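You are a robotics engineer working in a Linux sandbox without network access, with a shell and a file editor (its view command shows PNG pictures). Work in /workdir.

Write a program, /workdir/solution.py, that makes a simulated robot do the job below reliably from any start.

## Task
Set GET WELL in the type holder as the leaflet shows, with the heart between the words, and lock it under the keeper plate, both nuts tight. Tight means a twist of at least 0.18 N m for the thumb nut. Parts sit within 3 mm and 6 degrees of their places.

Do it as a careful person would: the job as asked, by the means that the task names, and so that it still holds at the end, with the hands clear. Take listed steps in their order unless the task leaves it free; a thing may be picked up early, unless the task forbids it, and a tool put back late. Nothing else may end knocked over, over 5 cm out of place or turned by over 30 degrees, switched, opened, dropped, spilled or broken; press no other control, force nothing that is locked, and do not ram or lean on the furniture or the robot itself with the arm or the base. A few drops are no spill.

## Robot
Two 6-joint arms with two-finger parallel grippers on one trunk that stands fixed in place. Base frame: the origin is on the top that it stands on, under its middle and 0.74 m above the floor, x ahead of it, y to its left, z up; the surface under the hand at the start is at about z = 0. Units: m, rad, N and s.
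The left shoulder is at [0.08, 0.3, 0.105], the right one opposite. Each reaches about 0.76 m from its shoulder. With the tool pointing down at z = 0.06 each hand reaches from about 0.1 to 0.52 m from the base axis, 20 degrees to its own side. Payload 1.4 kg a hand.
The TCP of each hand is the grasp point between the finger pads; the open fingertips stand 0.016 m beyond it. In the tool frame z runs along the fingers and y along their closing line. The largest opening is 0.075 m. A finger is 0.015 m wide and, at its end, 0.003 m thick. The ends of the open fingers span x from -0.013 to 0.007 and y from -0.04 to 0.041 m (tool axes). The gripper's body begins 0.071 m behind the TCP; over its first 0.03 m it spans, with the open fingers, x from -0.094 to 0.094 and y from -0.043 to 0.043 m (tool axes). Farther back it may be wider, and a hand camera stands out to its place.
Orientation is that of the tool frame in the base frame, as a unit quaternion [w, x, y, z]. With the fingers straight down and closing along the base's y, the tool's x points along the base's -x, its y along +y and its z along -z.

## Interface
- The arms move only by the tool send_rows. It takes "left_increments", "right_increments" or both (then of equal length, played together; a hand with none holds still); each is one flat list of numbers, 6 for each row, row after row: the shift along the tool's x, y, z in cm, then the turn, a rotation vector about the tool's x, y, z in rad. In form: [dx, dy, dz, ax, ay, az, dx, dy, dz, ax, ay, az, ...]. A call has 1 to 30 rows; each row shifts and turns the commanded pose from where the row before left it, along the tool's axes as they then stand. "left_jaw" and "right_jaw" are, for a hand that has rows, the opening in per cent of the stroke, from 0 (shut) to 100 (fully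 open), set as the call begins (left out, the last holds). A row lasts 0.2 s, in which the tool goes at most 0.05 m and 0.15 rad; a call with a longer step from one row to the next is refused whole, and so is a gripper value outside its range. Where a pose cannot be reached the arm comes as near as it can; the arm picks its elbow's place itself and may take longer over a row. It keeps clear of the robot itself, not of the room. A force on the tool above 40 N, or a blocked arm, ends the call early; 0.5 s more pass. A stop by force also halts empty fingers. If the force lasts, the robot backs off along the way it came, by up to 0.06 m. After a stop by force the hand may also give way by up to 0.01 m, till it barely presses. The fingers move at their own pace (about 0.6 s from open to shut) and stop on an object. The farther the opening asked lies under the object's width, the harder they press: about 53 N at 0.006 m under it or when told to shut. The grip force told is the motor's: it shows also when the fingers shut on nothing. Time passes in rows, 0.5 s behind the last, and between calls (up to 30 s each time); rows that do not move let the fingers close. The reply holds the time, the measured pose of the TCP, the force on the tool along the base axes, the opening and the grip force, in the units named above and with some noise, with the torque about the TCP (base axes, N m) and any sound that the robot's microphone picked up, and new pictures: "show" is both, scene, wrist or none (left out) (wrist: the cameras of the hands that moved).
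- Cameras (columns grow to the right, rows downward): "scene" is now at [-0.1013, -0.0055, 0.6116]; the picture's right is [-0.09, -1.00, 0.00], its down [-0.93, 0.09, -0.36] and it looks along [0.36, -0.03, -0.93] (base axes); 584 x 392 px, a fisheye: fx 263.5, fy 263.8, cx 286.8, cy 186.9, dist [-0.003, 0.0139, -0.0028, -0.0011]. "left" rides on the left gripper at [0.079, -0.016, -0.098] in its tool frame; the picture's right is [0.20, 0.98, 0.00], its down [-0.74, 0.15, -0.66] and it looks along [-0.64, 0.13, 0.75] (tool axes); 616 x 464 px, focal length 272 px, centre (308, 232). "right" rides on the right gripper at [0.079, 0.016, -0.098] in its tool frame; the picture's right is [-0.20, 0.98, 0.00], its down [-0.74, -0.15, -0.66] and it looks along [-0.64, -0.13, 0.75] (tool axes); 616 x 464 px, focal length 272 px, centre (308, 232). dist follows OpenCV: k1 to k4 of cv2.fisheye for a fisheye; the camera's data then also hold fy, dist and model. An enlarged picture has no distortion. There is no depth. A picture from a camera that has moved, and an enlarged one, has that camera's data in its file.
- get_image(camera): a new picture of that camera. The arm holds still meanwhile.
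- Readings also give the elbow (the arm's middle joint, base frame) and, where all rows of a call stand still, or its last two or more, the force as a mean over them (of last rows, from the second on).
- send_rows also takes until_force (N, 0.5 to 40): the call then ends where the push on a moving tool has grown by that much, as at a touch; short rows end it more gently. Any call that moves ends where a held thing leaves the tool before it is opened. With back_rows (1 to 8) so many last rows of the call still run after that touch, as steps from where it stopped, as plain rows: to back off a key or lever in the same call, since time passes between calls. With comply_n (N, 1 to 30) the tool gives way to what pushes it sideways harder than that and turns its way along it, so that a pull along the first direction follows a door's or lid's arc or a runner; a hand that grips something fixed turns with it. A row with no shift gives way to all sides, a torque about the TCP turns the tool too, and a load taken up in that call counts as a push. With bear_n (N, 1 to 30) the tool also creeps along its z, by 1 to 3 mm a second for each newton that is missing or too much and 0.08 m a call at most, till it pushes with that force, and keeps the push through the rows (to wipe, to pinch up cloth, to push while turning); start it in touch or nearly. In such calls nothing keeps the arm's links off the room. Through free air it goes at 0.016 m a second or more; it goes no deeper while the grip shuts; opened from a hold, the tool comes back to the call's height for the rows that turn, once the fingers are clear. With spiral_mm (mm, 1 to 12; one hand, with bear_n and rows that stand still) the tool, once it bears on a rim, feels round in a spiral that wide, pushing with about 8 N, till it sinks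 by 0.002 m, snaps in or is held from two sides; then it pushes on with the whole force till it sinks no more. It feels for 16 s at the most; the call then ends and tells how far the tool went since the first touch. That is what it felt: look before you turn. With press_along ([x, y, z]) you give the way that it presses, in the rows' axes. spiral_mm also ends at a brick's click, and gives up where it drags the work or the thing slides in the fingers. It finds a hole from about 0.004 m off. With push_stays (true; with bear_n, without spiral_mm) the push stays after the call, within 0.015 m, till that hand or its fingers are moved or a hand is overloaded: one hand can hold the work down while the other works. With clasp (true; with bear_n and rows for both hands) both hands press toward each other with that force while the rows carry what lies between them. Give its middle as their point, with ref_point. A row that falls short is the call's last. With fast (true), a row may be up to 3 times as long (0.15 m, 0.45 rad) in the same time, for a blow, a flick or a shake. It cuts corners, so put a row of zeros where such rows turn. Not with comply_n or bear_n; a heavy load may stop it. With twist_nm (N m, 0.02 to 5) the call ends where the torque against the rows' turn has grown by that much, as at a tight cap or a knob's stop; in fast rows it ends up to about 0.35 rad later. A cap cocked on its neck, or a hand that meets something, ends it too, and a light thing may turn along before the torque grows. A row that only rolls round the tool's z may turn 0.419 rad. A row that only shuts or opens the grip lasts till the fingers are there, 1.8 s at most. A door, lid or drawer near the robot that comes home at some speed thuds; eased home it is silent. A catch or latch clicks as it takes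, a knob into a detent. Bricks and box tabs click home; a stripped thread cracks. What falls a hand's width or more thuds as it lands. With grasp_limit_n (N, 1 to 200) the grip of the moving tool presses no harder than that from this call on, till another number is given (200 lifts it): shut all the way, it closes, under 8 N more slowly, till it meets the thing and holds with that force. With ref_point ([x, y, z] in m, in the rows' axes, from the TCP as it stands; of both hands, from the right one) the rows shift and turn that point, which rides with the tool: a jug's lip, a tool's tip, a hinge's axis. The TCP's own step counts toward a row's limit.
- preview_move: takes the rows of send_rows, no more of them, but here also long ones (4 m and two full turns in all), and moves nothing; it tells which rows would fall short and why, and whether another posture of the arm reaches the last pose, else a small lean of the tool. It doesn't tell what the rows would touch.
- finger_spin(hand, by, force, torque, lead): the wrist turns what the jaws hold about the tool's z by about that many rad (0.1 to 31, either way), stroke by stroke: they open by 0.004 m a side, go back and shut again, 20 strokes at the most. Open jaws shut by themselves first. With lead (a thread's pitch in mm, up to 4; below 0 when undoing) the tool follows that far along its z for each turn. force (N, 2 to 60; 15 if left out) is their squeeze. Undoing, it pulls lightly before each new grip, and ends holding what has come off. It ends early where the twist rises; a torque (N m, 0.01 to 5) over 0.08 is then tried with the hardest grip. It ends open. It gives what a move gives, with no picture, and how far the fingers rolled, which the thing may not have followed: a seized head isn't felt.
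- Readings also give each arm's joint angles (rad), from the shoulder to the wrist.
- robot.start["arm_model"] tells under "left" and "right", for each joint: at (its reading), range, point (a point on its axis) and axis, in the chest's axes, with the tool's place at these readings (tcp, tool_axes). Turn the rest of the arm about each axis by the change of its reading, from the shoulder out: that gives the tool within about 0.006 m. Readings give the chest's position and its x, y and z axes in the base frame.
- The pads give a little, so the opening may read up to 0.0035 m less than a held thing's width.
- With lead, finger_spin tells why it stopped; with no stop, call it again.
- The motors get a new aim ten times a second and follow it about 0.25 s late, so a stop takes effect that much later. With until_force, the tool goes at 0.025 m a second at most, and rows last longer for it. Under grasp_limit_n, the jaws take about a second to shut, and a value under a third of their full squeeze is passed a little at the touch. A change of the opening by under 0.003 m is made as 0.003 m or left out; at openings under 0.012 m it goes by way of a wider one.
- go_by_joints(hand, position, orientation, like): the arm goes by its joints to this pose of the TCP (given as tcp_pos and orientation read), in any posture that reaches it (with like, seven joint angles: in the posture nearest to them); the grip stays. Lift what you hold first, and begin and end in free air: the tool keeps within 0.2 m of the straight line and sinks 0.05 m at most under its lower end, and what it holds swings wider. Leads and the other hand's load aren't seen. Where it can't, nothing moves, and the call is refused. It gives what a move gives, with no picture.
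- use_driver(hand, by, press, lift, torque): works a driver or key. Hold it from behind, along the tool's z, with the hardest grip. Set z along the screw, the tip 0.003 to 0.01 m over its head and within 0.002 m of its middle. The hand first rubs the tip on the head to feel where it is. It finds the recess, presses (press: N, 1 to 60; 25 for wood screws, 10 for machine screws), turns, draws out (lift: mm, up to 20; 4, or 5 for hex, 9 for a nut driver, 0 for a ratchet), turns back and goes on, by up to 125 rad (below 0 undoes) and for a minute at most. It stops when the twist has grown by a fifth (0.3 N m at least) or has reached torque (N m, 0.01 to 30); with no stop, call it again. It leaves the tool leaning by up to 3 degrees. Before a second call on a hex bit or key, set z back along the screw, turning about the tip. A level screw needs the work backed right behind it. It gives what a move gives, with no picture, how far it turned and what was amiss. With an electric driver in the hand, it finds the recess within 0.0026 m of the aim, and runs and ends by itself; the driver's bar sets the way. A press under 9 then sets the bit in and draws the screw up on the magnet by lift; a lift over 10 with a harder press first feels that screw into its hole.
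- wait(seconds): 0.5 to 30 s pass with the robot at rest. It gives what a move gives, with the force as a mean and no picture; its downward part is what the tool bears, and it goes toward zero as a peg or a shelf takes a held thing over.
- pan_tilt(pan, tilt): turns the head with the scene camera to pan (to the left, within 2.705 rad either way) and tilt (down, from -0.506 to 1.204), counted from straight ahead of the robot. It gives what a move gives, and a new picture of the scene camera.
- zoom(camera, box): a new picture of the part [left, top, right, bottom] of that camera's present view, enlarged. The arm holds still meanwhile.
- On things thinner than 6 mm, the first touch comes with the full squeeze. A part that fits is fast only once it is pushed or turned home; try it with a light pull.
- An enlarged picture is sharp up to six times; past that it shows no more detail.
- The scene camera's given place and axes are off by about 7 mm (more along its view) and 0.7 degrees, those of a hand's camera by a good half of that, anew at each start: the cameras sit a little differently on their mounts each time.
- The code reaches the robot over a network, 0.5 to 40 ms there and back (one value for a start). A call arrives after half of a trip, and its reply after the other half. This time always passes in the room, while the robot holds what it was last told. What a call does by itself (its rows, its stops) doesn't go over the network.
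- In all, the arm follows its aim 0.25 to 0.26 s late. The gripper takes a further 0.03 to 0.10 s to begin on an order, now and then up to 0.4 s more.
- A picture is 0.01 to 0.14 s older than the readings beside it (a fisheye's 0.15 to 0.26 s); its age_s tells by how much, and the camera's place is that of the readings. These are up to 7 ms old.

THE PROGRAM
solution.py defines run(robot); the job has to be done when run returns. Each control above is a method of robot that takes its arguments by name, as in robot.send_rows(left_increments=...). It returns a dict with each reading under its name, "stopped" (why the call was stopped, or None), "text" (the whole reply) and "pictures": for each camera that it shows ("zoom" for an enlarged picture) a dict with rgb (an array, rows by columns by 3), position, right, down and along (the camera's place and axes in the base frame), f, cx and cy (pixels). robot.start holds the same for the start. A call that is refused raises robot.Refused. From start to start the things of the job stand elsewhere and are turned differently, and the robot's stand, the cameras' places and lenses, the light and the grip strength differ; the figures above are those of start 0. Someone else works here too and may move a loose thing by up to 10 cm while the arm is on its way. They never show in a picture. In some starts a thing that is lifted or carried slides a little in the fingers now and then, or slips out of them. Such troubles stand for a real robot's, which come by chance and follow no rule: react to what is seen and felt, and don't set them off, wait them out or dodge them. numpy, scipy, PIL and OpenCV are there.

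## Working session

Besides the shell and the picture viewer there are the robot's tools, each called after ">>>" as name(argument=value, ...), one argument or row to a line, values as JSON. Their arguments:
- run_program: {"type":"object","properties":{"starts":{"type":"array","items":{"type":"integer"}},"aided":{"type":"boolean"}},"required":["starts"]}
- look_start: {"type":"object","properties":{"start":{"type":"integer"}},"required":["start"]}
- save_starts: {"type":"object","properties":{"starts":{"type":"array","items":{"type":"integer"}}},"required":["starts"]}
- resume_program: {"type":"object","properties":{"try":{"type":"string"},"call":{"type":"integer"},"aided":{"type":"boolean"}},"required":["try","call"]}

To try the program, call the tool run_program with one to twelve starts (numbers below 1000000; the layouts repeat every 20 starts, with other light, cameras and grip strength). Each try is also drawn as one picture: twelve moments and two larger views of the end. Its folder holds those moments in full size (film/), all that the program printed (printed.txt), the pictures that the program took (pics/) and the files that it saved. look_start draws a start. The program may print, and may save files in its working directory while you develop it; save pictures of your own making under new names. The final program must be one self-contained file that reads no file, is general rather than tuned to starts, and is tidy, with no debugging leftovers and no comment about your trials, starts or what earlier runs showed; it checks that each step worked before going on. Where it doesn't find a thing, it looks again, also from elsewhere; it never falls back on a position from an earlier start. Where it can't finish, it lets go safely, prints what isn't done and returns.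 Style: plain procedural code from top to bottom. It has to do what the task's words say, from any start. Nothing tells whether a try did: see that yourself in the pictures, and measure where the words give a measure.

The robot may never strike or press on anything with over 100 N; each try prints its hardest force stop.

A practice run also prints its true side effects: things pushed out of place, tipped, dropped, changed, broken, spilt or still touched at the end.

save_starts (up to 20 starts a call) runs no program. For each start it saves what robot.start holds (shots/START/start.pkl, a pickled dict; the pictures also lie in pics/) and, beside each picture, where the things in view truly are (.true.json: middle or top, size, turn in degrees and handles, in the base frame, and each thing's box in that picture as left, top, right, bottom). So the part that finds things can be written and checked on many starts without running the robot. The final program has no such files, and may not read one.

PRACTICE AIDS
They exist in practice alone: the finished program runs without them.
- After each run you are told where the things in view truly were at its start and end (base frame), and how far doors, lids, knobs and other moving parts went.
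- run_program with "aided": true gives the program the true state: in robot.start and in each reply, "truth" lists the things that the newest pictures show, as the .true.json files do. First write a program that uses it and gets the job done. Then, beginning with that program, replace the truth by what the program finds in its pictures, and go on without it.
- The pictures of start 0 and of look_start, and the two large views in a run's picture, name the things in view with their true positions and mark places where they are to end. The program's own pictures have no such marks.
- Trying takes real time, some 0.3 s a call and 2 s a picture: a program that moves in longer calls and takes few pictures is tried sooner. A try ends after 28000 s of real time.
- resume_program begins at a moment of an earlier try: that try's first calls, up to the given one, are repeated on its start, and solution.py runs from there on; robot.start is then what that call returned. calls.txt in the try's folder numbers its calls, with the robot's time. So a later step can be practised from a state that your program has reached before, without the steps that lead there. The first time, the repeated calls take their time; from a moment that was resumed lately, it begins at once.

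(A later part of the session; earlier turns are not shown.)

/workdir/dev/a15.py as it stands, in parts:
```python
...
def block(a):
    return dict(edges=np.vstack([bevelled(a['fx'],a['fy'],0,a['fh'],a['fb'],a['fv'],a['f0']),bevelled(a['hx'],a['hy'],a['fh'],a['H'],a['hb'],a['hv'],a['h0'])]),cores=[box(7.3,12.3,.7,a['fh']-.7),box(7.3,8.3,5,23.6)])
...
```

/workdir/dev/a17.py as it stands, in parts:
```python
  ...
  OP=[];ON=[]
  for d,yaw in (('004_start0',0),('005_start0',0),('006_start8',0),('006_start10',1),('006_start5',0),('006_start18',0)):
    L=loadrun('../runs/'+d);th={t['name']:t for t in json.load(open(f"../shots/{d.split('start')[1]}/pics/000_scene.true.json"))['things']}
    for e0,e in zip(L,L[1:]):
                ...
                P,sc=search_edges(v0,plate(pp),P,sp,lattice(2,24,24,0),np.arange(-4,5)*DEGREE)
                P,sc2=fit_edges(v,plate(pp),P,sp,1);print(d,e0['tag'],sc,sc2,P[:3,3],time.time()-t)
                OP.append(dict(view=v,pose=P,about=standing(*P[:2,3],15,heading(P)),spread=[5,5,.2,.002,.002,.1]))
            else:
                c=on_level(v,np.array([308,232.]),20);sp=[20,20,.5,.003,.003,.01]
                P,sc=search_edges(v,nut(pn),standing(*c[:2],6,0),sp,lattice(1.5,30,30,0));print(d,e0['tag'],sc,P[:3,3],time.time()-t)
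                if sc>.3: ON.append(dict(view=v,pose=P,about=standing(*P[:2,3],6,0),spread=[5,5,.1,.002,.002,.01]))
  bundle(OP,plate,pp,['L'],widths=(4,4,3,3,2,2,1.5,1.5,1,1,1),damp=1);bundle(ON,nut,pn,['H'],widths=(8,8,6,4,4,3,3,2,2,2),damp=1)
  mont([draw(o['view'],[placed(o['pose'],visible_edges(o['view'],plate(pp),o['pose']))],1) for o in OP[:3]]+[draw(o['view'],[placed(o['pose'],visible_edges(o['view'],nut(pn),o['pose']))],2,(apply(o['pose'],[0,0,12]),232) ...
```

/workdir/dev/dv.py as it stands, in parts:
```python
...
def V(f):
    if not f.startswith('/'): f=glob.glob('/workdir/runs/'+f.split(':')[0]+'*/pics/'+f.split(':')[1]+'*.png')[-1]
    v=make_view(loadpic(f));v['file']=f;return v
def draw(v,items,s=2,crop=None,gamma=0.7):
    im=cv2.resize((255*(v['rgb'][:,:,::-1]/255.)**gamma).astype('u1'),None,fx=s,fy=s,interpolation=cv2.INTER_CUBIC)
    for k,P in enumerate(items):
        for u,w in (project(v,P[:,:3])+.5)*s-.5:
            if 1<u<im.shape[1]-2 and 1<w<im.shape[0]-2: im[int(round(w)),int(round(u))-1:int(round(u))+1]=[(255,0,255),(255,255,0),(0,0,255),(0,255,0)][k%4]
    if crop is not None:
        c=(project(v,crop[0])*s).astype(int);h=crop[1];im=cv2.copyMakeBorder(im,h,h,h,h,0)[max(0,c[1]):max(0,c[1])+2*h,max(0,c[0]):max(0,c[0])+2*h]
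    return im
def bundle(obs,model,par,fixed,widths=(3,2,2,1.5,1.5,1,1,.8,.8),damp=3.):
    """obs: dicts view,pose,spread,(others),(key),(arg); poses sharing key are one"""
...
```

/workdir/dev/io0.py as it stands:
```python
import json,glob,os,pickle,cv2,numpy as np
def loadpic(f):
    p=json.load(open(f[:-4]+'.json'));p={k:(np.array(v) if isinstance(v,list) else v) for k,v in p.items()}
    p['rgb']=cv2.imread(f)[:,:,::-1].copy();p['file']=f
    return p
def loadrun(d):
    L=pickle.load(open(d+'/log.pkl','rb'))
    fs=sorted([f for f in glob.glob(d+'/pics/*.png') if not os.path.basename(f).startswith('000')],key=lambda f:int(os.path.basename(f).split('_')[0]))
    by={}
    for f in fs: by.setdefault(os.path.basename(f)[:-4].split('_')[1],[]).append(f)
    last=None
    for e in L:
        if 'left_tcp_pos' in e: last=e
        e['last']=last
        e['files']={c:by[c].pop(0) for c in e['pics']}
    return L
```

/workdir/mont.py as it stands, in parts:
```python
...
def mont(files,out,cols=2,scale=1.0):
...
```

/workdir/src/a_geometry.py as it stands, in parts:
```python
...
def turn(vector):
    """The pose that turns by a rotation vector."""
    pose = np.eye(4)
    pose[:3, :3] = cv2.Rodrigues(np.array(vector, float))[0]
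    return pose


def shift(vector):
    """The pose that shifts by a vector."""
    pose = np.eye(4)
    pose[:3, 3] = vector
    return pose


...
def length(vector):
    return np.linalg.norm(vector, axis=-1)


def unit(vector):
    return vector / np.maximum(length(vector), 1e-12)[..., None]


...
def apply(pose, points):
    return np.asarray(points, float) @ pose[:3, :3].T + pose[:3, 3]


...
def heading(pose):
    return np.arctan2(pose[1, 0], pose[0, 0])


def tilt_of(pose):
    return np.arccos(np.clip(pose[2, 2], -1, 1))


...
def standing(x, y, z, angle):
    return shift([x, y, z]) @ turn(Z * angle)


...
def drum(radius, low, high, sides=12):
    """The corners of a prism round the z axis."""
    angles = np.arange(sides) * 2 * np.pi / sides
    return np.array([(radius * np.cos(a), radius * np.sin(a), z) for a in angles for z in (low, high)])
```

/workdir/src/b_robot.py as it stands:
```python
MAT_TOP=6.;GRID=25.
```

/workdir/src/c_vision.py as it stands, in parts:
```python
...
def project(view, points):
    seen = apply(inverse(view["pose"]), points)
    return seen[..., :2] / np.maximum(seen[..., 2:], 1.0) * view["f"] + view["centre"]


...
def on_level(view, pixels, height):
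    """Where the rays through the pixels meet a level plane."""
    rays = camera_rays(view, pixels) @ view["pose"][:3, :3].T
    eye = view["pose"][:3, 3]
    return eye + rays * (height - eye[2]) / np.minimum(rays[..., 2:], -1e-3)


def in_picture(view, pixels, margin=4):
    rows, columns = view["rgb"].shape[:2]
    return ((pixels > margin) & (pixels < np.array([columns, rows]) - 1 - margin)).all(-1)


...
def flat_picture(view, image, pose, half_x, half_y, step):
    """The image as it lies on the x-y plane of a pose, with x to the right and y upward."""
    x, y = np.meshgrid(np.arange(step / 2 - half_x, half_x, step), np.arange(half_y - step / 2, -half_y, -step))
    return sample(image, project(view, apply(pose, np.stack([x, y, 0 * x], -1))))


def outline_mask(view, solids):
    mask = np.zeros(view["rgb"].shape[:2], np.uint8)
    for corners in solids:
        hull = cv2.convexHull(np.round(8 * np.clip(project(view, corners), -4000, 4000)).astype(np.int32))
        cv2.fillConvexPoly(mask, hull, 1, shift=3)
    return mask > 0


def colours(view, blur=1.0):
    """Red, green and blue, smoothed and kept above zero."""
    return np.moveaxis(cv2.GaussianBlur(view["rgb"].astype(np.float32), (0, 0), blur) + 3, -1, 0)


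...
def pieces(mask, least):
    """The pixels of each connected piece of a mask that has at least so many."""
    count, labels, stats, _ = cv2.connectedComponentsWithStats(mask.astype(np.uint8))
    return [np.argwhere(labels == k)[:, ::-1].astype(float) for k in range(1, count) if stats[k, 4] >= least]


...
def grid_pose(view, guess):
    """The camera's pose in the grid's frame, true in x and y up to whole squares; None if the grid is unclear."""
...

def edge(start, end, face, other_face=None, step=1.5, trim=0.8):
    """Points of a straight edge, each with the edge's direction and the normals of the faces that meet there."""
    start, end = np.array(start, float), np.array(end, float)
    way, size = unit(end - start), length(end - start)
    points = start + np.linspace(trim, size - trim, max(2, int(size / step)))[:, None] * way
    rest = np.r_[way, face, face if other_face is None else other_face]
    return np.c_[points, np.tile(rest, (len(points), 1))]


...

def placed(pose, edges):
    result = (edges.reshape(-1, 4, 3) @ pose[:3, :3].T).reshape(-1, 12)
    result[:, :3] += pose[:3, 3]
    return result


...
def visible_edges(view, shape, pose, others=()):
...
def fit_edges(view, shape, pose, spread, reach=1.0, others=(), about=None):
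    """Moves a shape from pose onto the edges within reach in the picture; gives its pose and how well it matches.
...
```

View /tmp/m.png

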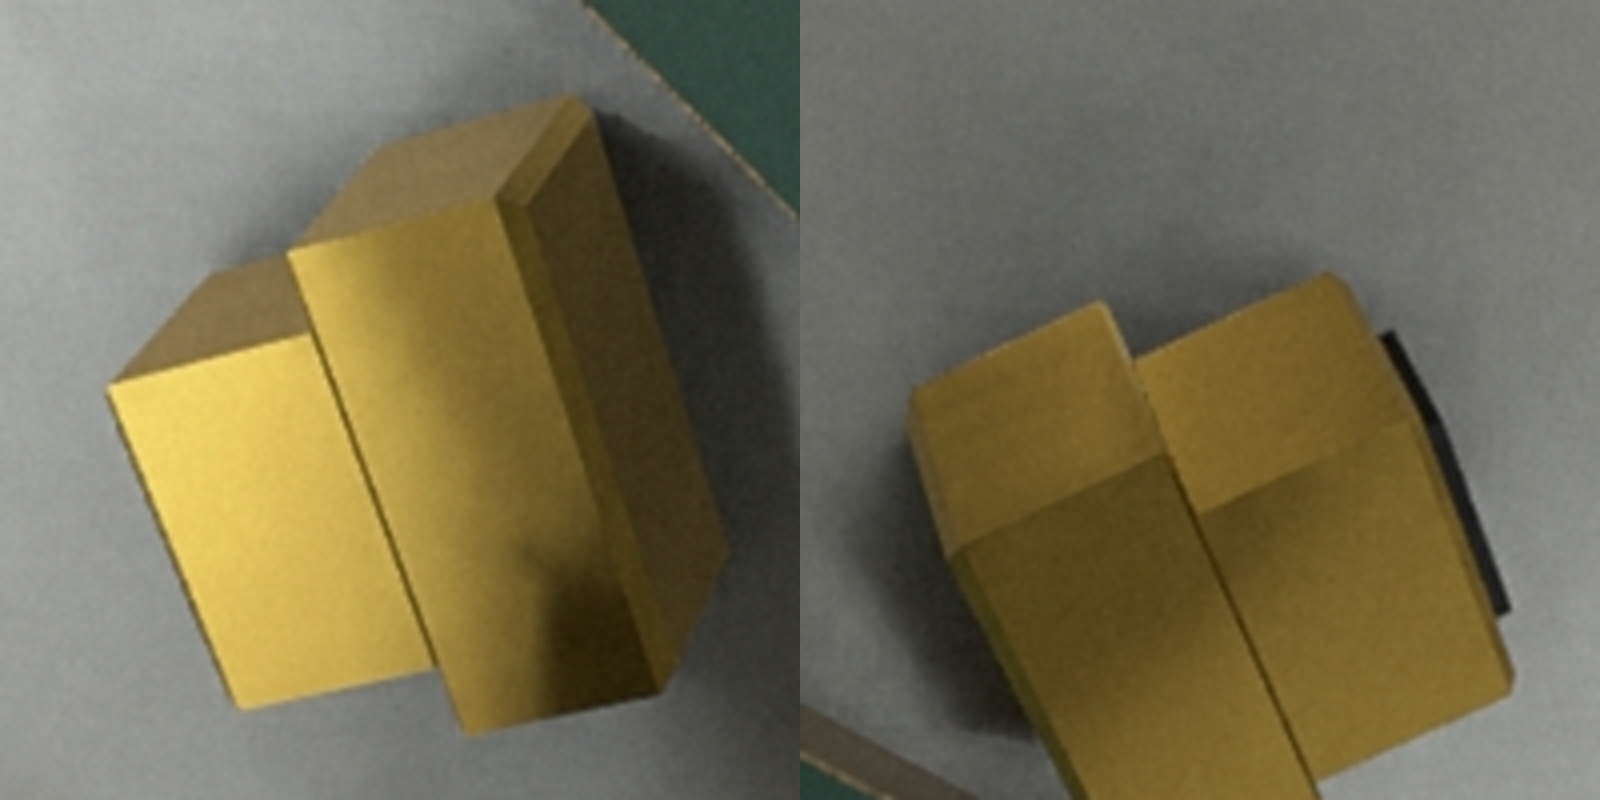

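```bash
cd /workdir/dev; python - <<'E'
s=open('a17.py').read()
s=s.replace("                OP.append(dict(view=v,pose=P,about=standing(*P[:2,3],15,heading(P)),spread=[5,5,.2,.002,.002,.1]))","                if sc>.3:\n                    for w in (v,v0): OP.append(dict(view=w,pose=P,about=standing(*P[:2,3],15,heading(P)),spread=[5,5,.03,.001,.001,.1],key=v['file']))")
s=s.replace("bundle(OP,plate,pp,['L']","bundle(OP,plate,pp,[]").replace("OP[:3]","OP[:6:2]").replace("spread=[5,5,.1,.002,.002,.01]","spread=[5,5,.02,.002,.002,.01]").replace(";print(d,e0['tag'],sc,sc2,P[:3,3],time.time()-t)","").replace(";print(d,e0['tag'],sc,P[:3,3],time.time()-t)","")
open('a17.py','w').write(s)
E
python a17.py
```

```text
[0.92 0.87 0.91 0.96 0.9  0.94 0.9  0.95 0.91 0.94 0.9  0.92 0.91 0.93]
{'L': 117.59, 'W': 19.92, 'b': 0.01, 'z0': 1.42, 'wl': 77.71, 'ww': 9.84, 'wl2': 76.89, 'ww2': 9.48, 'wz': 1.97, 'hr': 3.43, 'hr2': 4.48, 'hx': 103.65}
[0.6  0.51 0.58 0.65 0.7  0.74 0.74 0.74 0.79]
{'r1': 13.05, 'H': 18.0, 'r': 14.06, 'zd': 9.05, 'hr': 3.73, 'rc': 7.0}
```

View /tmp/m.png

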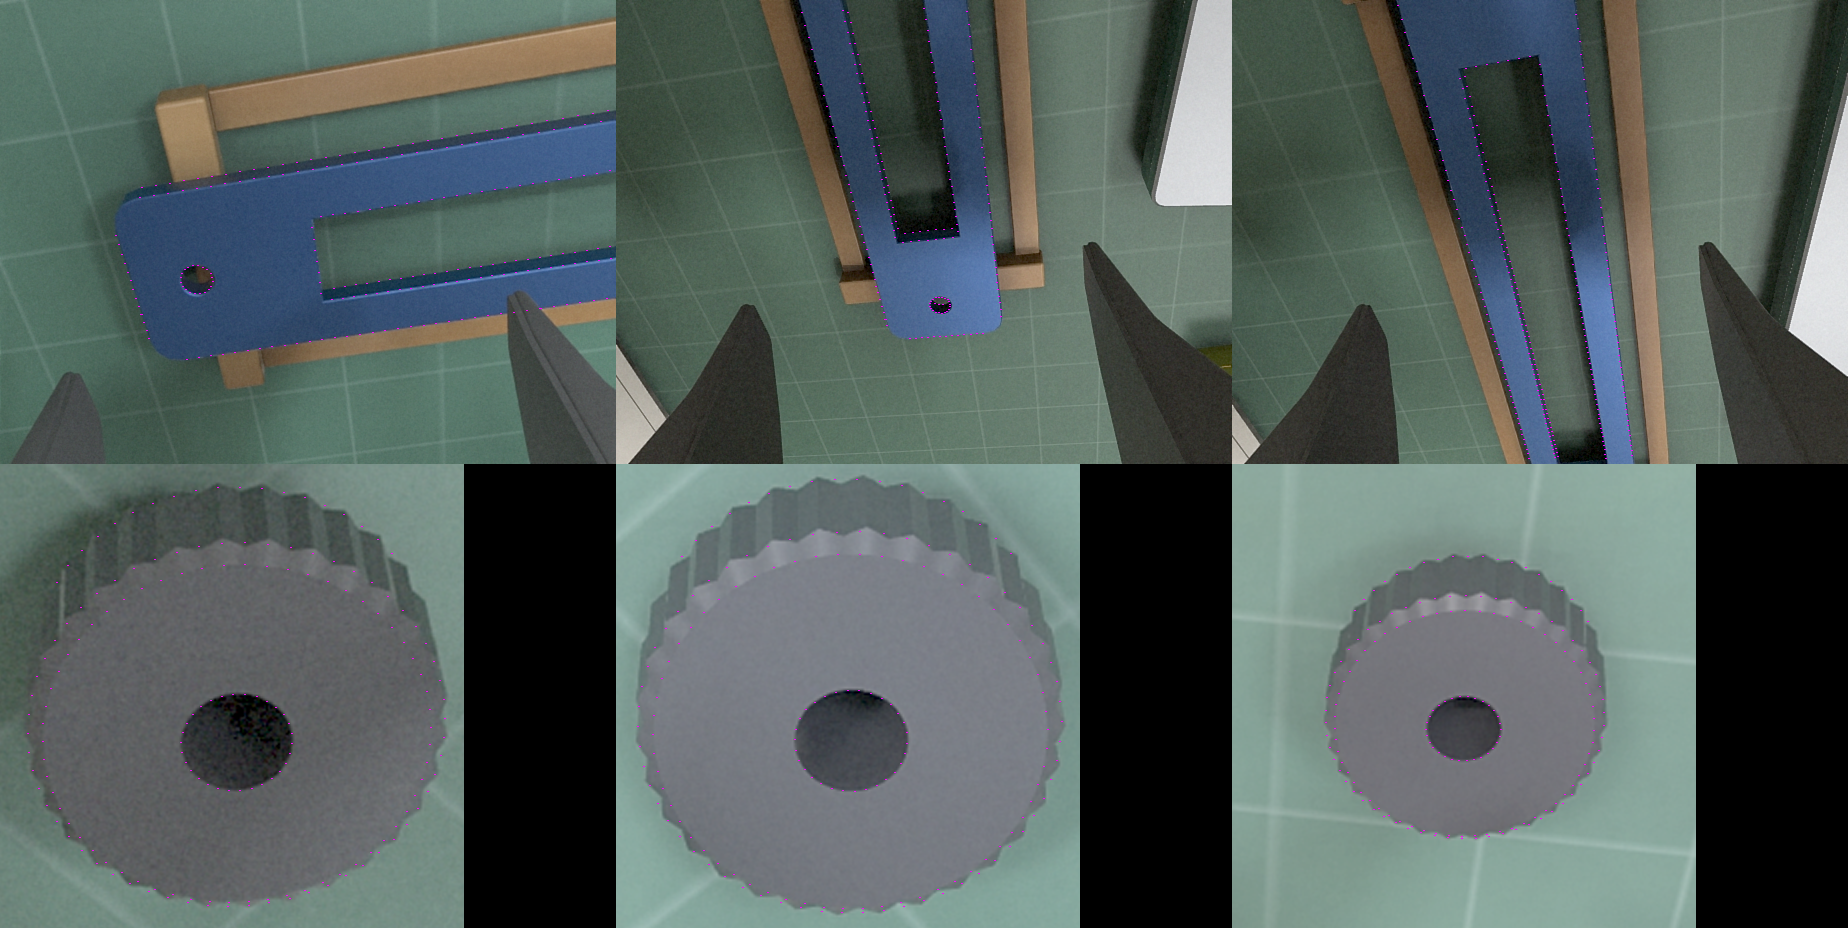

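```bash
cd /workdir/src; rm b_robot.py; cat > b_things.py <<'E'
# ---------------------------------------------------------------- the things of the job

ROW = ("G", "E", "T", "heart", "W", "E", "L", "L")
MAT_TOP, GRID = 6.0, 25.0
HOLDER_TOP, POCKET_PITCH, POCKET_DEPTH = 23.0, 19.6, 7.0
STUD_X, STUD_TOP = 104.0, 22.0
SHOULDER, BLOCK_TOP = 12.4, 24.4
PLATE_SEAT, PLATE_THICKNESS, REST_TOP = 5.0, 6.0, 15.0
NUT_HEIGHT, THREAD_PITCH, TIGHT = 18.0, 1.0, 0.18
FINGERTIP = 16.0


def edge(start, end, face, other_face=None, step=1.5, trim=0.8):
    """Points of a straight edge, each with the edge's direction and the normals of the faces that meet there."""
    start, end = np.array(start, float), np.array(end, float)
    way, size = unit(end - start), length(end - start)
    points = start + np.linspace(trim, size - trim, max(2, int(size / step)))[:, None] * way
    rest = np.r_[way, face, face if other_face is None else other_face]
    return np.c_[points, np.tile(rest, (len(points), 1))]


def rim(half_x, half_y, z, face, other_face=None, at=(0, 0), **spacing):
    """The edges of a level rectangle; a face is given by the outward and the upward part of its normal."""
    sides = []
    for out in (X, Y, -X, -Y):
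        middle, half = np.r_[at, z] + out * [half_x, half_y, 0], np.cross(Z, out) * [half_x, half_y, 0]
        normals = [out * outward + Z * upward for outward, upward in (face, other_face or face)]
        sides.append(edge(middle - half, middle + half, *normals, **spacing))
    return np.vstack(sides)


def posts(half_x, half_y, low, high):
    """The upright edges of a box."""
    return np.vstack([edge((sx * half_x, sy * half_y, low), (sx * half_x, sy * half_y, high), sx * X, sy * Y)
                      for sx in (-1, 1) for sy in (-1, 1)])


def ring(radius, z, face, at=(0, 0), count=32):
    """The edge of a level circle."""
    angles = np.arange(count) * 2 * np.pi / count
    out = np.c_[np.cos(angles), np.sin(angles), 0 * angles]
    normals = out * face[0] + Z * face[1]
    return np.c_[np.r_[at, z] + radius * out, np.cross(Z, out), normals, normals]


def make_shape(edges, solids=(), cores=()):
    """edges show in pictures, solids hide other things, and cores hide the shape's own edges."""
    return {"edges": np.vstack(edges), "solids": list(solids), "cores": list(cores)}


UP, SIDE, DOWN, BEVEL, UNDERCUT, INSIDE = (0, 1), (1, 0), (0, -1), (0.7, 0.7), (0.8, -0.6), (-1, 0)
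POCKET_XS = (np.arange(len(ROW)) - (len(ROW) - 1) / 2) * POCKET_PITCH
STUD_XS = (-STUD_X, STUD_X)

# A block's origin is under its foot, and y points to the top of its letter.
BLOCK = make_shape(
    [rim(7.28, 8.26, BLOCK_TOP, UP, BEVEL), rim(8.03, 9.01, 23.67, SIDE, BEVEL), rim(8.03, 9.01, 12.25, SIDE),
     rim(7.72, 12.68, SHOULDER, UP, BEVEL), rim(8.06, 13.02, 12.1, SIDE, BEVEL), rim(8.06, 13.02, 1.66, SIDE, UNDERCUT),
     rim(7.0, 12.0, 0, DOWN, UNDERCUT), posts(8, 12.96, 1.66, 12), posts(8, 8.98, SHOULDER, 23.7)],
    [box(8.3, 13.3, 0.5, 12.7), box(8.3, 9.3, 12, 24.7)], [box(7.3, 12.3, 0.9, 11.8), box(7.4, 8.4, 5, 23.7)])

# The holder's origin is in its top face, x runs along the row and the red stripe lies at -y.
HOLDER = make_shape(
    [rim(124, 36, 0, UP, trim=6, step=2), rim(125, 37, -1, BEVEL, trim=6, step=2),
     rim(90, 1.95, 0, UP, at=(0, -32.45), step=2)]
    + [rim(9.08, 14.08, 0, UP, at=(x, 0), step=2) for x in POCKET_XS]
    + [rim(8.25, 13.28, -1.15, INSIDE, at=(x, 0), step=2, trim=2) for x in POCKET_XS]
    + [ring(*circle, (x, 0)) for x in STUD_XS for circle in ((12, 3.5, BEVEL), (12, 0, (1, -0.2)))]
    + [ring(1.95, STUD_TOP, UP, (x, 0), 12) for x in STUD_XS],
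    [box(125, 37, -17, 0)] + [drum(3.3, 0, STUD_TOP) + X * x for x in STUD_XS],
    [drum(radius, 0, top) + X * x for x in STUD_XS for radius, top in ((11.4, 3.4), (2.9, 20.5))])

# The plate's and a nut's origins are in their undersides.
PLATE = make_shape(
    [rim(118, 20, 5.55, UP, trim=7, step=2.5), rim(118, 20, 1, SIDE, trim=7, step=2.5),
     rim(78, 9.87, 5.55, UP, trim=2, step=2.5), rim(77.3, 9.5, 1.5, INSIDE, trim=2, step=2.5)]
    + [ring(3.44, 5.6, UP, (x, 0), 20) for x in STUD_XS],
    [box(118.5, 5.7, 0, 6) + Y * y for y in (-14.8, 14.8)] + [box(20.7, 20, 0, 6) + X * x for x in (-97.8, 97.8)],
    [box(116, 4.5, 1.5, 5.2) + Y * y for y in (-14.8, 14.8)])
NUT = make_shape(
    [ring(13.05, NUT_HEIGHT, UP, count=48), ring(14.05, 17, BEVEL, count=48), ring(14.05, 9, (1, -0.1), count=48),
     ring(3.73, NUT_HEIGHT, UP, count=40)],
    [drum(14.8, 8, NUT_HEIGHT), drum(8, 0, 9)], [drum(13, 9.5, 17.5)])


def finger_shape(gap):
    """Both fingers in the tool's frame: the outline that a hand camera sees when they are wide open, and their bulk."""
    inner = [(4, 0, 16), (-6.15, 0, 16), (-17.25, 0, 4), (-25.7, 0, -8), (-34.1, 0, -20)]
    outer = [(5, 3.3, 11), (4.9, 5.7, -2), (5, 7.7, -13)]
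    tip = [(6, -0.3, 16.5), (-7, -0.3, 16.5), (6, 3.2, 16.5), (-7, 3.2, 16.5)]
    waist = [(7, -0.3, -14), (-31, -0.3, -14), (6.5, 8.6, -14), (-31, 6, -14)]
    root = [(12, 2, -72), (-62, 2, -72), (12, 30, -52), (12, 22, -72), (-62, 16, -72)]
    edges, solids = [], []
    for side in (-1, 1):
        lines = [(np.array(line) + Y * gap / 2) * [1, side, 1] for line in (inner, outer, tip + waist, waist + root)]
        edges += [edge(start, end, X, -Z, step=1) for line in lines[:2] for start, end in zip(line, line[1:])]
        solids += lines[2:]
    return make_shape(edges, solids)


def sign_masks(step):
    """Pictures of the signs that a block may bear, as they lie on its face."""
    def arc(start, end):
        angles = np.linspace(start, end, 24) * DEGREE
        return np.c_[4.75 * np.cos(angles), 5.3 * np.sin(angles)]

    def bar(y, left, right):
        return [(left, y), (right, y)]

    def stem(x, top=5.1):
        return [(x, -5.1), (x, top)]

    strokes = {"E": [stem(-3.9), bar(5.2, -3.9, 3.8), bar(0, -3.9, 3.2), bar(-5.2, -3.9, 4.1)],
               "F": [stem(-3.4), bar(5.2, -3.4, 3.8), bar(-0.6, -3.4, 3.6)],
               "L": [stem(-3.4), bar(-5.2, -3.4, 3.8)],
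               "T": [stem(0), bar(5.2, -4.4, 4.4)],
               "W": [[(-5.6, 5.3), (-3, -5.3), (0, 5.3), (3, -5.3), (5.6, 5.3)]],
               "C": [arc(38, 322)],
               "G": [arc(40, 322), [(1.7, -0.7), (4.7, -0.7), (4.7, -3.6)]]}
    t = np.linspace(0, 2 * np.pi, 60)
    heart = 0.42 * np.c_[16 * np.sin(t) ** 3, 13 * np.cos(t) - 5 * np.cos(2 * t) - 2 * np.cos(3 * t) - np.cos(4 * t) + 2.5]
    masks = {}
    for name, lines in {**strokes, "heart": [heart]}.items():
        canvas = np.zeros((180, 160), np.uint8)
        lines = [np.round(np.array(line) * [10, -10] + [80, 90]).astype(np.int32) for line in lines]
        if name == "heart":
            cv2.fillPoly(canvas, lines, 255)
        else:
            cv2.polylines(canvas, lines, False, 255, 24)
        masks[name] = cv2.resize(canvas, (round(16 / step), round(18 / step)), interpolation=cv2.INTER_AREA) / 255
    return masks


E
python - <<'E'
s=open('c_vision.py').read()
a=s.index('def edge(start');b=s.index('def placed(')
s=s[:a]+s[b:]
open('c_vision.py','w').write(s)
E
cat > d_find.py <<'E'
# ---------------------------------------------------------------- finding the things in a picture

def resting_turns():
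    """The ways in which a block may rest: upright, leaning on the mat's edge, or fallen over."""
    groups = [[np.eye(4)]]
    groups.append([turn(tilt * DEGREE * np.array([np.cos(a), np.sin(a), 0]))
                   for tilt in (14, 28) for a in np.arange(6) * np.pi / 6])
    groups.append([turn(Y * np.pi / 2)])
    groups.append([turn(X * np.pi / 2), turn(X * 107 * DEGREE)])
    groups.append([turn(X * np.pi)])
    spins = np.array([turn(Z * a) for a in np.arange(0, 360, 4) * DEGREE])
    return [(spins[:, None] @ np.array(group)).reshape(-1, 4, 4) for group in groups]


RESTING_TURNS = resting_turns()
BLOCK_CORNERS = np.vstack([box(8, 13, 1, 12.2), box(7.9, 8.9, 24, 24)[::2]])
BLOCK_MIDDLE = Z * 12
SIGN_STEP = 0.4
SIGNS = sign_masks(SIGN_STEP)


def brass_mask(view):
    red, green, blue = colours(view)
    yellow = np.log(np.maximum(green, 0.75 * red) / blue)
    return (yellow > np.clip(np.median(yellow), 0, 0.3) + 0.33) & (red > 0.6 * green)


def brass_pieces(view):
    """The pixels of each patch of brass that is about as large as a block."""
    found = []
    scale = view["f"] / view["pose"][2, 3]
    size = np.ones((max(2, round(0.6 * scale)),) * 2, np.uint8)
    mask = cv2.morphologyEx(brass_mask(view).astype(np.uint8), cv2.MORPH_OPEN, size)
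    for pixels in pieces(cv2.morphologyEx(mask, cv2.MORPH_CLOSE, np.ones((round(1.5 * scale),) * 2, np.uint8)), 40):
        spot = on_level(view, pixels.mean(0), 17)
        width = max(cv2.minAreaRect(pixels.astype(np.float32))[1]) * length(spot - view["pose"][:3, 3]) / view["f"]
        if 16 < width < 50 and in_picture(view, pixels, 0).all():
            found.append(pixels)
    return found


def outline_guesses(view, pixels, turns, count):
    """The block poses, out of the given turns, whose outlines are most like a patch of pixels."""
    ways = np.c_[np.cos(np.arange(24) * np.pi / 12), np.sin(np.arange(24) * np.pi / 12)]
    corners = (BLOCK_CORNERS - BLOCK_MIDDLE) @ turns[:, :3, :3].transpose(0, 2, 1)
    heights, middle = MAT_TOP / 2 + 1 - corners[..., 2].min(1, keepdims=True), pixels.mean(0, keepdims=True)
    outlines = (project(view, corners + on_level(view, middle, heights)[:, None]) @ ways.T).max(1)
    miss = (pixels @ ways.T).max(0) - outlines
    offsets = miss @ ways / 12
    errors = (miss - offsets @ ways.T).std(1)
    poses = turns.copy()
    poses[:, :3, 3] = on_level(view, middle + offsets, heights) - turns[:, :3, :3] @ BLOCK_MIDDLE
    guesses = []
    for _ in range(count):
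        guesses.append(poses[errors.argmin()])
        alike = (np.abs(poses[:, :3, 0] @ guesses[-1][:3, 0]) > 0.97) & (poses[:, :3, 2] @ guesses[-1][:3, 2] > 0.97)
        errors[alike] = np.inf
    return guesses


def read_sign(view, pose):
    """The sign on a block's face, how well it matches, and the block's pose turned to the sign's top."""
    face = pose @ shift(Z * (BLOCK_TOP + 0.4))
    if unit(view["pose"][:3, 3] - face[:3, 3]) @ face[:3, 2] < 0.3:
        return None, 0.0, pose
    green = np.log(colours(view, 0.6)[1])
    darkness = -flat_picture(view, green, face, 8, 9, SIGN_STEP)
    blur = max(1.0, 0.9 * length(face[:3, 3] - view["pose"][:3, 3]) / view["f"] / SIGN_STEP)
    matches = []
    for name, mask in SIGNS.items():
        pattern = cv2.GaussianBlur(mask.astype(np.float32), (0, 0), blur)[3:-3, 2:-2]
        for half_turns in (0, 1):
            match = cv2.matchTemplate(darkness, np.rot90(pattern, 2 * half_turns).copy(), cv2.TM_CCOEFF_NORMED).max()
            matches.append((float(match), name, half_turns))
    match, name, half_turns = max(matches)
    return (name, match, pose @ turn(Z * np.pi * half_turns)) if match > 0.62 else (None, 0.0, pose)


def fit_block(view, pixels, others=()):
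    """The block that a patch of brass shows, in whatever way it rests."""
    patch = np.zeros(view["rgb"].shape[:2], np.uint8)
    cv2.fillConvexPoly(patch, cv2.convexHull(pixels.astype(np.int32)), 1)
    fits = []
    for turns, count, sway, bonus in zip(RESTING_TURNS, (2, 5, 2, 2, 2), (0.015, 0.15, 0.05, 0.08, 0.03), (0.06, 0, 0, 0, 0)):
        for guess in outline_guesses(view, pixels, turns, count):
            pose, score = fit_edges(view, BLOCK, guess, [4, 4, 3, sway, sway, 0.15], 1.3, others)
            outline = outline_mask(view, [apply(pose, BLOCK_CORNERS)])
            overlap = (outline & (patch > 0)).sum() / (outline | (patch > 0)).sum()
            sign, match, pose = read_sign(view, pose)
            fits.append({"kind": "block", "pose": pose, "sign": sign, "match": match, "score": score,
                         "merit": score + overlap + 0.4 * match + bonus})
        if max(fit["merit"] for fit in fits) > 2.0:
            break
    return max(fits, key=lambda fit: fit["merit"])


E
cd ../dev; cat > a18.py <<'E'
from dv import *
import time
ims=[]
for d,yaw in (('005_start0',0),('006_start8',0),('006_start10',1),('006_start5',0),('006_start18',0)):
    L=loadrun('../runs/'+d)
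    for e0,e in zip(L,L[1:]):
        if 'zoom' in e['files'] and ('letter' in e['tag'] or 'heart' in e['tag']):
            h='right' if 'right' in e0['files'] else 'left'
            v0=V(os.path.abspath(e0['files'][h]));g=grid_pose(v0,turn(-Z*yaw*DEGREE)@v0['pose']);v=V(os.path.abspath(e['files']['zoom']))
            if g is not None: v['pose']=g
            for px in brass_pieces(v):
                t=time.time();b=fit_block(v,px)
                if b['merit']<2.1 or tilt_of(b['pose'])>.03 or b['sign'].lower()[0]!=e['tag'].replace('letter ','')[0]:
                  print(d,os.path.basename(v['file'])[:3],e['tag'],g is not None,b['sign'],'match %.2f score %.2f merit %.2f z %.1f tilt %.1f  %.1fs'%(b['match'],b['score'],b['merit'],b['pose'][2,3],tilt_of(b['pose'])/DEGREE,time.time()-t))
                  ims.append(draw(v,[placed(b['pose'],visible_edges(v,BLOCK,b['pose']))],1,(apply(b['pose'],BLOCK_MIDDLE),140)))
mont(ims[:18],'/tmp/m.png',6)
E
time python a18.py
```

```text
006_start8 020 letter l block True L match 0.84 score 0.77 merit 2.06 z -0.3 tilt 0.1  0.1s
006_start8 049 letter e block False None match 0.00 score 0.80 merit 1.73 z 10.3 tilt 88.7  0.3s
006_start8 052 letter e block True None match 0.00 score 0.71 merit 1.64 z 8.8 tilt 90.1  0.3s
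006_start10 034 letter t block True T match 0.86 score 0.71 merit 2.01 z 6.2 tilt 31.6  0.2s
006_start10 038 letter t block True T match 0.88 score 0.90 merit 2.22 z 6.7 tilt 31.3  0.2s
006_start18 020 heart block True heart match 0.90 score 0.75 merit 2.06 z 6.6 tilt 25.9  0.2s
006_start18 023 heart block True heart match 0.90 score 0.77 merit 2.08 z 6.6 tilt 26.0  0.2s
real	0m8.490s
user	0m9.672s
sys	0m0.427s
```

View /tmp/m.png

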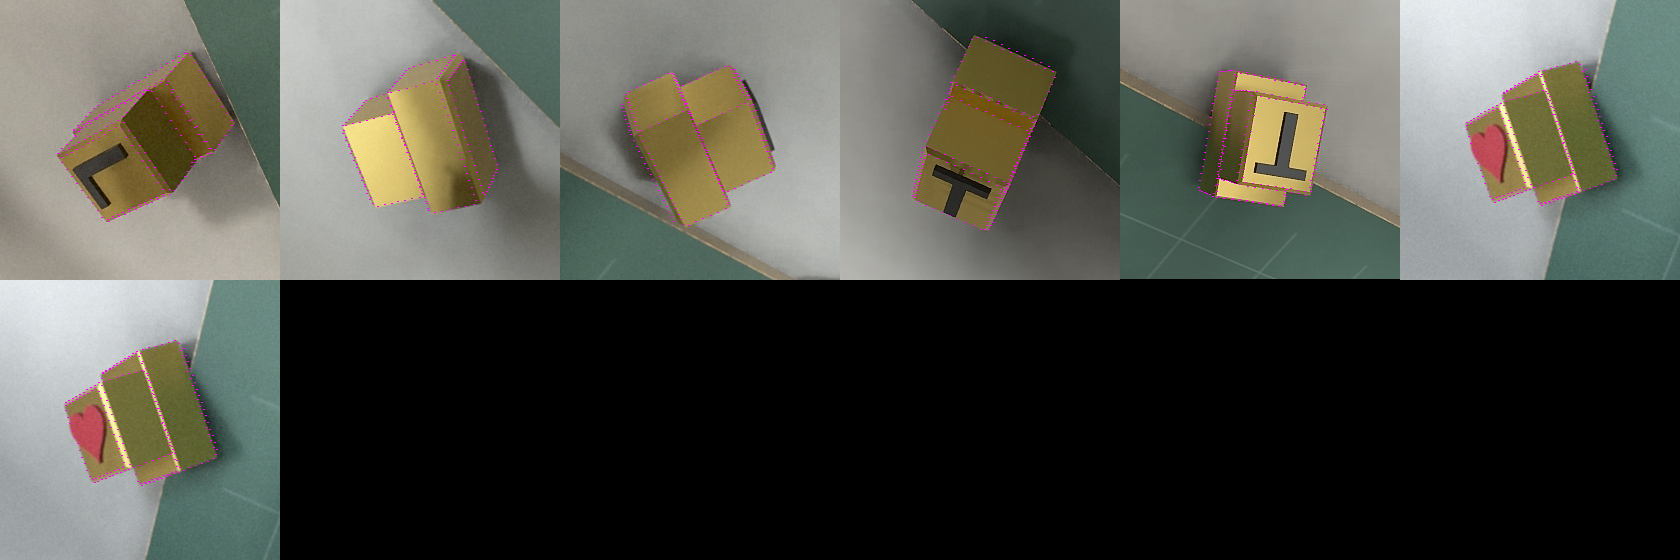

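```bash
cd /workdir/dev; grep -n survey -B3 -A3 e3.py | head -40; cat > a19.py <<'E'
from dv import *
import time
ims=[]
for d in ('006_start8','006_start10','006_start5','006_start18'):
    L=loadrun('../runs/'+d)
    for e in L:
        if e['tag']=='survey':
            v=V(os.path.abspath(e['files']['zoom']));it=[];s=''
            for px in brass_pieces(v):
                c=on_level(v,px.mean(0),17)
                if c[0]>560: continue
                t=time.time();b=fit_block(v,px);it.append(placed(b['pose'],visible_edges(v,BLOCK,b['pose']))[::3])
                s+=' | %s %.2f %.2f %.2f t%.0f (%.0f,%.0f)'%(b['sign'],b['match'],b['score'],b['merit'],tilt_of(b['pose'])/DEGREE,*b['pose'][:2,3])
            print(d,os.path.basename(v['file'])[:3],v['f'],s)
            if d=='006_start8': ims.append(draw(v,it,1))
mont(ims,'/tmp/m.png',3,.9)
E
time python a19.py
```

```text
16-            for t in r['truth']: T[(t['name'],tuple(t['centre'][:2]))]=t
17-        add(robot.start)
18-        add(both([0.9,0.25,0.16,0,0,0],[0.3,0.25,0.16,0,0,0],show='scene'))
19:        for box in ([330,90,480,240],[260,170,410,320]): add(zoom('scene',box,'survey'))
20-        add(both([-1.3,0.25,0.16,0,0,0],[0.9,0.25,0.16,0,0,0],show='scene'))
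21:        for box in ([100,60,250,210],[220,50,370,200],[100,140,250,290],[320,50,470,200]): add(zoom('scene',box,'survey'))
22-        for h in ('right','left'):
23-            th=sorted([t for t in T if ('block' in t[0] or t[0] in('thumb nut',)) and (t[1][1]<-0.0)==(h=='right')],key=lambda t:t[1][1])
24-            for k,(name,xy) in enumerate(th):
006_start8 004 741.5  | W 0.90 0.68 1.92 t9 (494,-343) | E 0.86 0.79 2.05 t12 (351,-465) | heart 0.97 0.75 2.07 t0 (288,-497) | C 0.94 0.71 2.05 t1 (320,-335) | L 0.91 0.66 1.68 t0 (172,-343)
006_start8 005 870.2 
006_start8 009 723.1  | L 0.97 0.94 2.13 t1 (322,17) | F 0.98 0.85 2.12 t0 (320,64) | G 0.64 0.52 1.71 t1 (193,205) | None 0.00 0.86 1.69 t93 (178,127) | heart 0.62 0.71 1.82 t29 (141,43)
006_start8 010 902.3  | W 0.82 0.74 1.96 t0 (498,-342) | None 0.00 0.49 0.71 t0 (384,-225) | L 0.67 0.68 1.84 t19 (311,-334) | L 0.98 0.92 2.13 t1 (323,17) | F 0.98 0.81 2.09 t1 (320,64)
006_start8 011 755.0  | L 0.98 0.92 2.13 t1 (322,17) | F 0.98 0.84 2.12 t0 (320,64) | G 0.66 0.68 1.87 t1 (193,207) | None 0.00 0.85 1.70 t93 (178,127) | T 0.98 0.76 1.90 t1 (140,43)
006_start8 012 719.2  | W 0.85 0.77 1.98 t0 (498,-342) | E 0.85 0.80 2.02 t10 (352,-465) | heart 0.95 0.84 2.10 t1 (288,-496) | C 0.78 0.75 1.98 t13 (312,-334) | L 0.95 0.75 2.01 t1 (172,-343)
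006_start10 004 741.5  | L 0.67 0.66 1.89 t1 (344,-472) | E 0.94 0.76 2.10 t1 (286,-430) | None 0.00 0.51 1.34 t0 (273,-347)
006_start10 005 870.2 
006_start10 009 723.1  | E 0.96 0.88 2.16 t0 (413,182) | L 0.97 0.91 2.19 t0 (313,185) | F 0.98 0.86 2.11 t1 (266,56) | G 0.91 0.75 2.06 t1 (169,108)
006_start10 010 902.3  | W 0.92 0.82 2.08 t1 (473,-130) | L 0.63 0.47 0.99 t34 (340,-225) | C 0.68 0.71 1.86 t14 (268,-342) | F 0.98 0.81 2.10 t1 (266,56)
006_start10 011 755.0  | L 0.97 0.91 2.17 t0 (313,185) | F 0.98 0.83 2.12 t1 (266,56) | G 0.95 0.83 2.11 t1 (168,108) | T 0.86 0.79 1.96 t24 (130,146)
006_start10 012 719.2  | L 0.62 0.61 1.80 t0 (345,-473) | E 0.94 0.75 2.07 t1 (286,-430) | C 0.77 0.77 1.99 t10 (269,-342)
006_start5 004 741.5  | None 0.00 0.58 1.08 t0 (423,-513) | W 0.82 0.75 1.94 t13 (390,-362) | L 0.85 0.67 1.92 t0 (335,-554) | C 0.96 0.77 2.04 t0 (305,-417)
006_start5 005 870.2 
006_start5 009 723.1  | T 0.97 0.88 2.18 t1 (438,115) | G 0.95 0.82 2.08 t1 (228,106)
006_start5 010 902.3  | W 0.71 0.74 1.90 t0 (395,-362) | None 0.00 0.52 0.87 t0 (371,-305) | E 0.63 0.61 1.75 t0 (309,-55) | F 0.98 0.88 2.11 t0 (307,-21) | L 0.98 0.73 2.03 t0 (240,-23)
006_start5 011 755.0  | G 0.89 0.80 2.07 t1 (228,105)
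006_start5 012 719.2  | heart 0.88 0.74 2.03 t1 (433,-520) | W 0.86 0.80 1.96 t10 (392,-362) | L 0.91 0.68 1.99 t0 (335,-554) | C 0.72 0.67 1.95 t1 (302,-417)
006_start18 004 741.5  | L 0.70 0.74 1.96 t1 (414,-358) | E 0.92 0.73 2.09 t1 (215,-355) | heart 0.72 0.72 1.90 t24 (191,-249)
006_start18 005 870.2 
006_start18 009 723.1  | L 0.96 0.87 2.17 t1 (442,204) | F 0.94 0.79 2.10 t0 (324,161) | G 0.93 0.75 2.08 t0 (302,255) | T 0.97 0.87 2.17 t0 (253,204) | E 0.83 0.83 2.04 t9 (233,248)
006_start18 010 902.3  | None 0.00 0.66 1.52 t28 (460,-251) | L 0.69 0.68 1.87 t1 (415,-359) | None 0.00 0.50 0.71 t39 (399,-127) | C 0.78 0.68 1.93 t0 (324,-238) | None 0.00 0.45 0.58 t178 (390,28) | heart 0.64 0.67 1.77 t28 (193,-249)
006_start18 011 755.0  | F 0.96 0.78 2.09 t0 (326,161) | G 0.88 0.78 2.11 t1 (302,255) | T 0.97 0.86 2.15 t1 (253,204) | E 0.96 0.88 2.17 t0 (238,252)
006_start18 012 719.2  | L 0.75 0.72 1.97 t1 (414,-358) | C 0.70 0.68 1.89 t0 (324,-238) | E 0.76 0.65 1.94 t1 (214,-354) | heart 0.73 0.74 1.93 t24 (191,-249)
real	0m14.420s
user	0m14.164s
sys	0m0.245s
```

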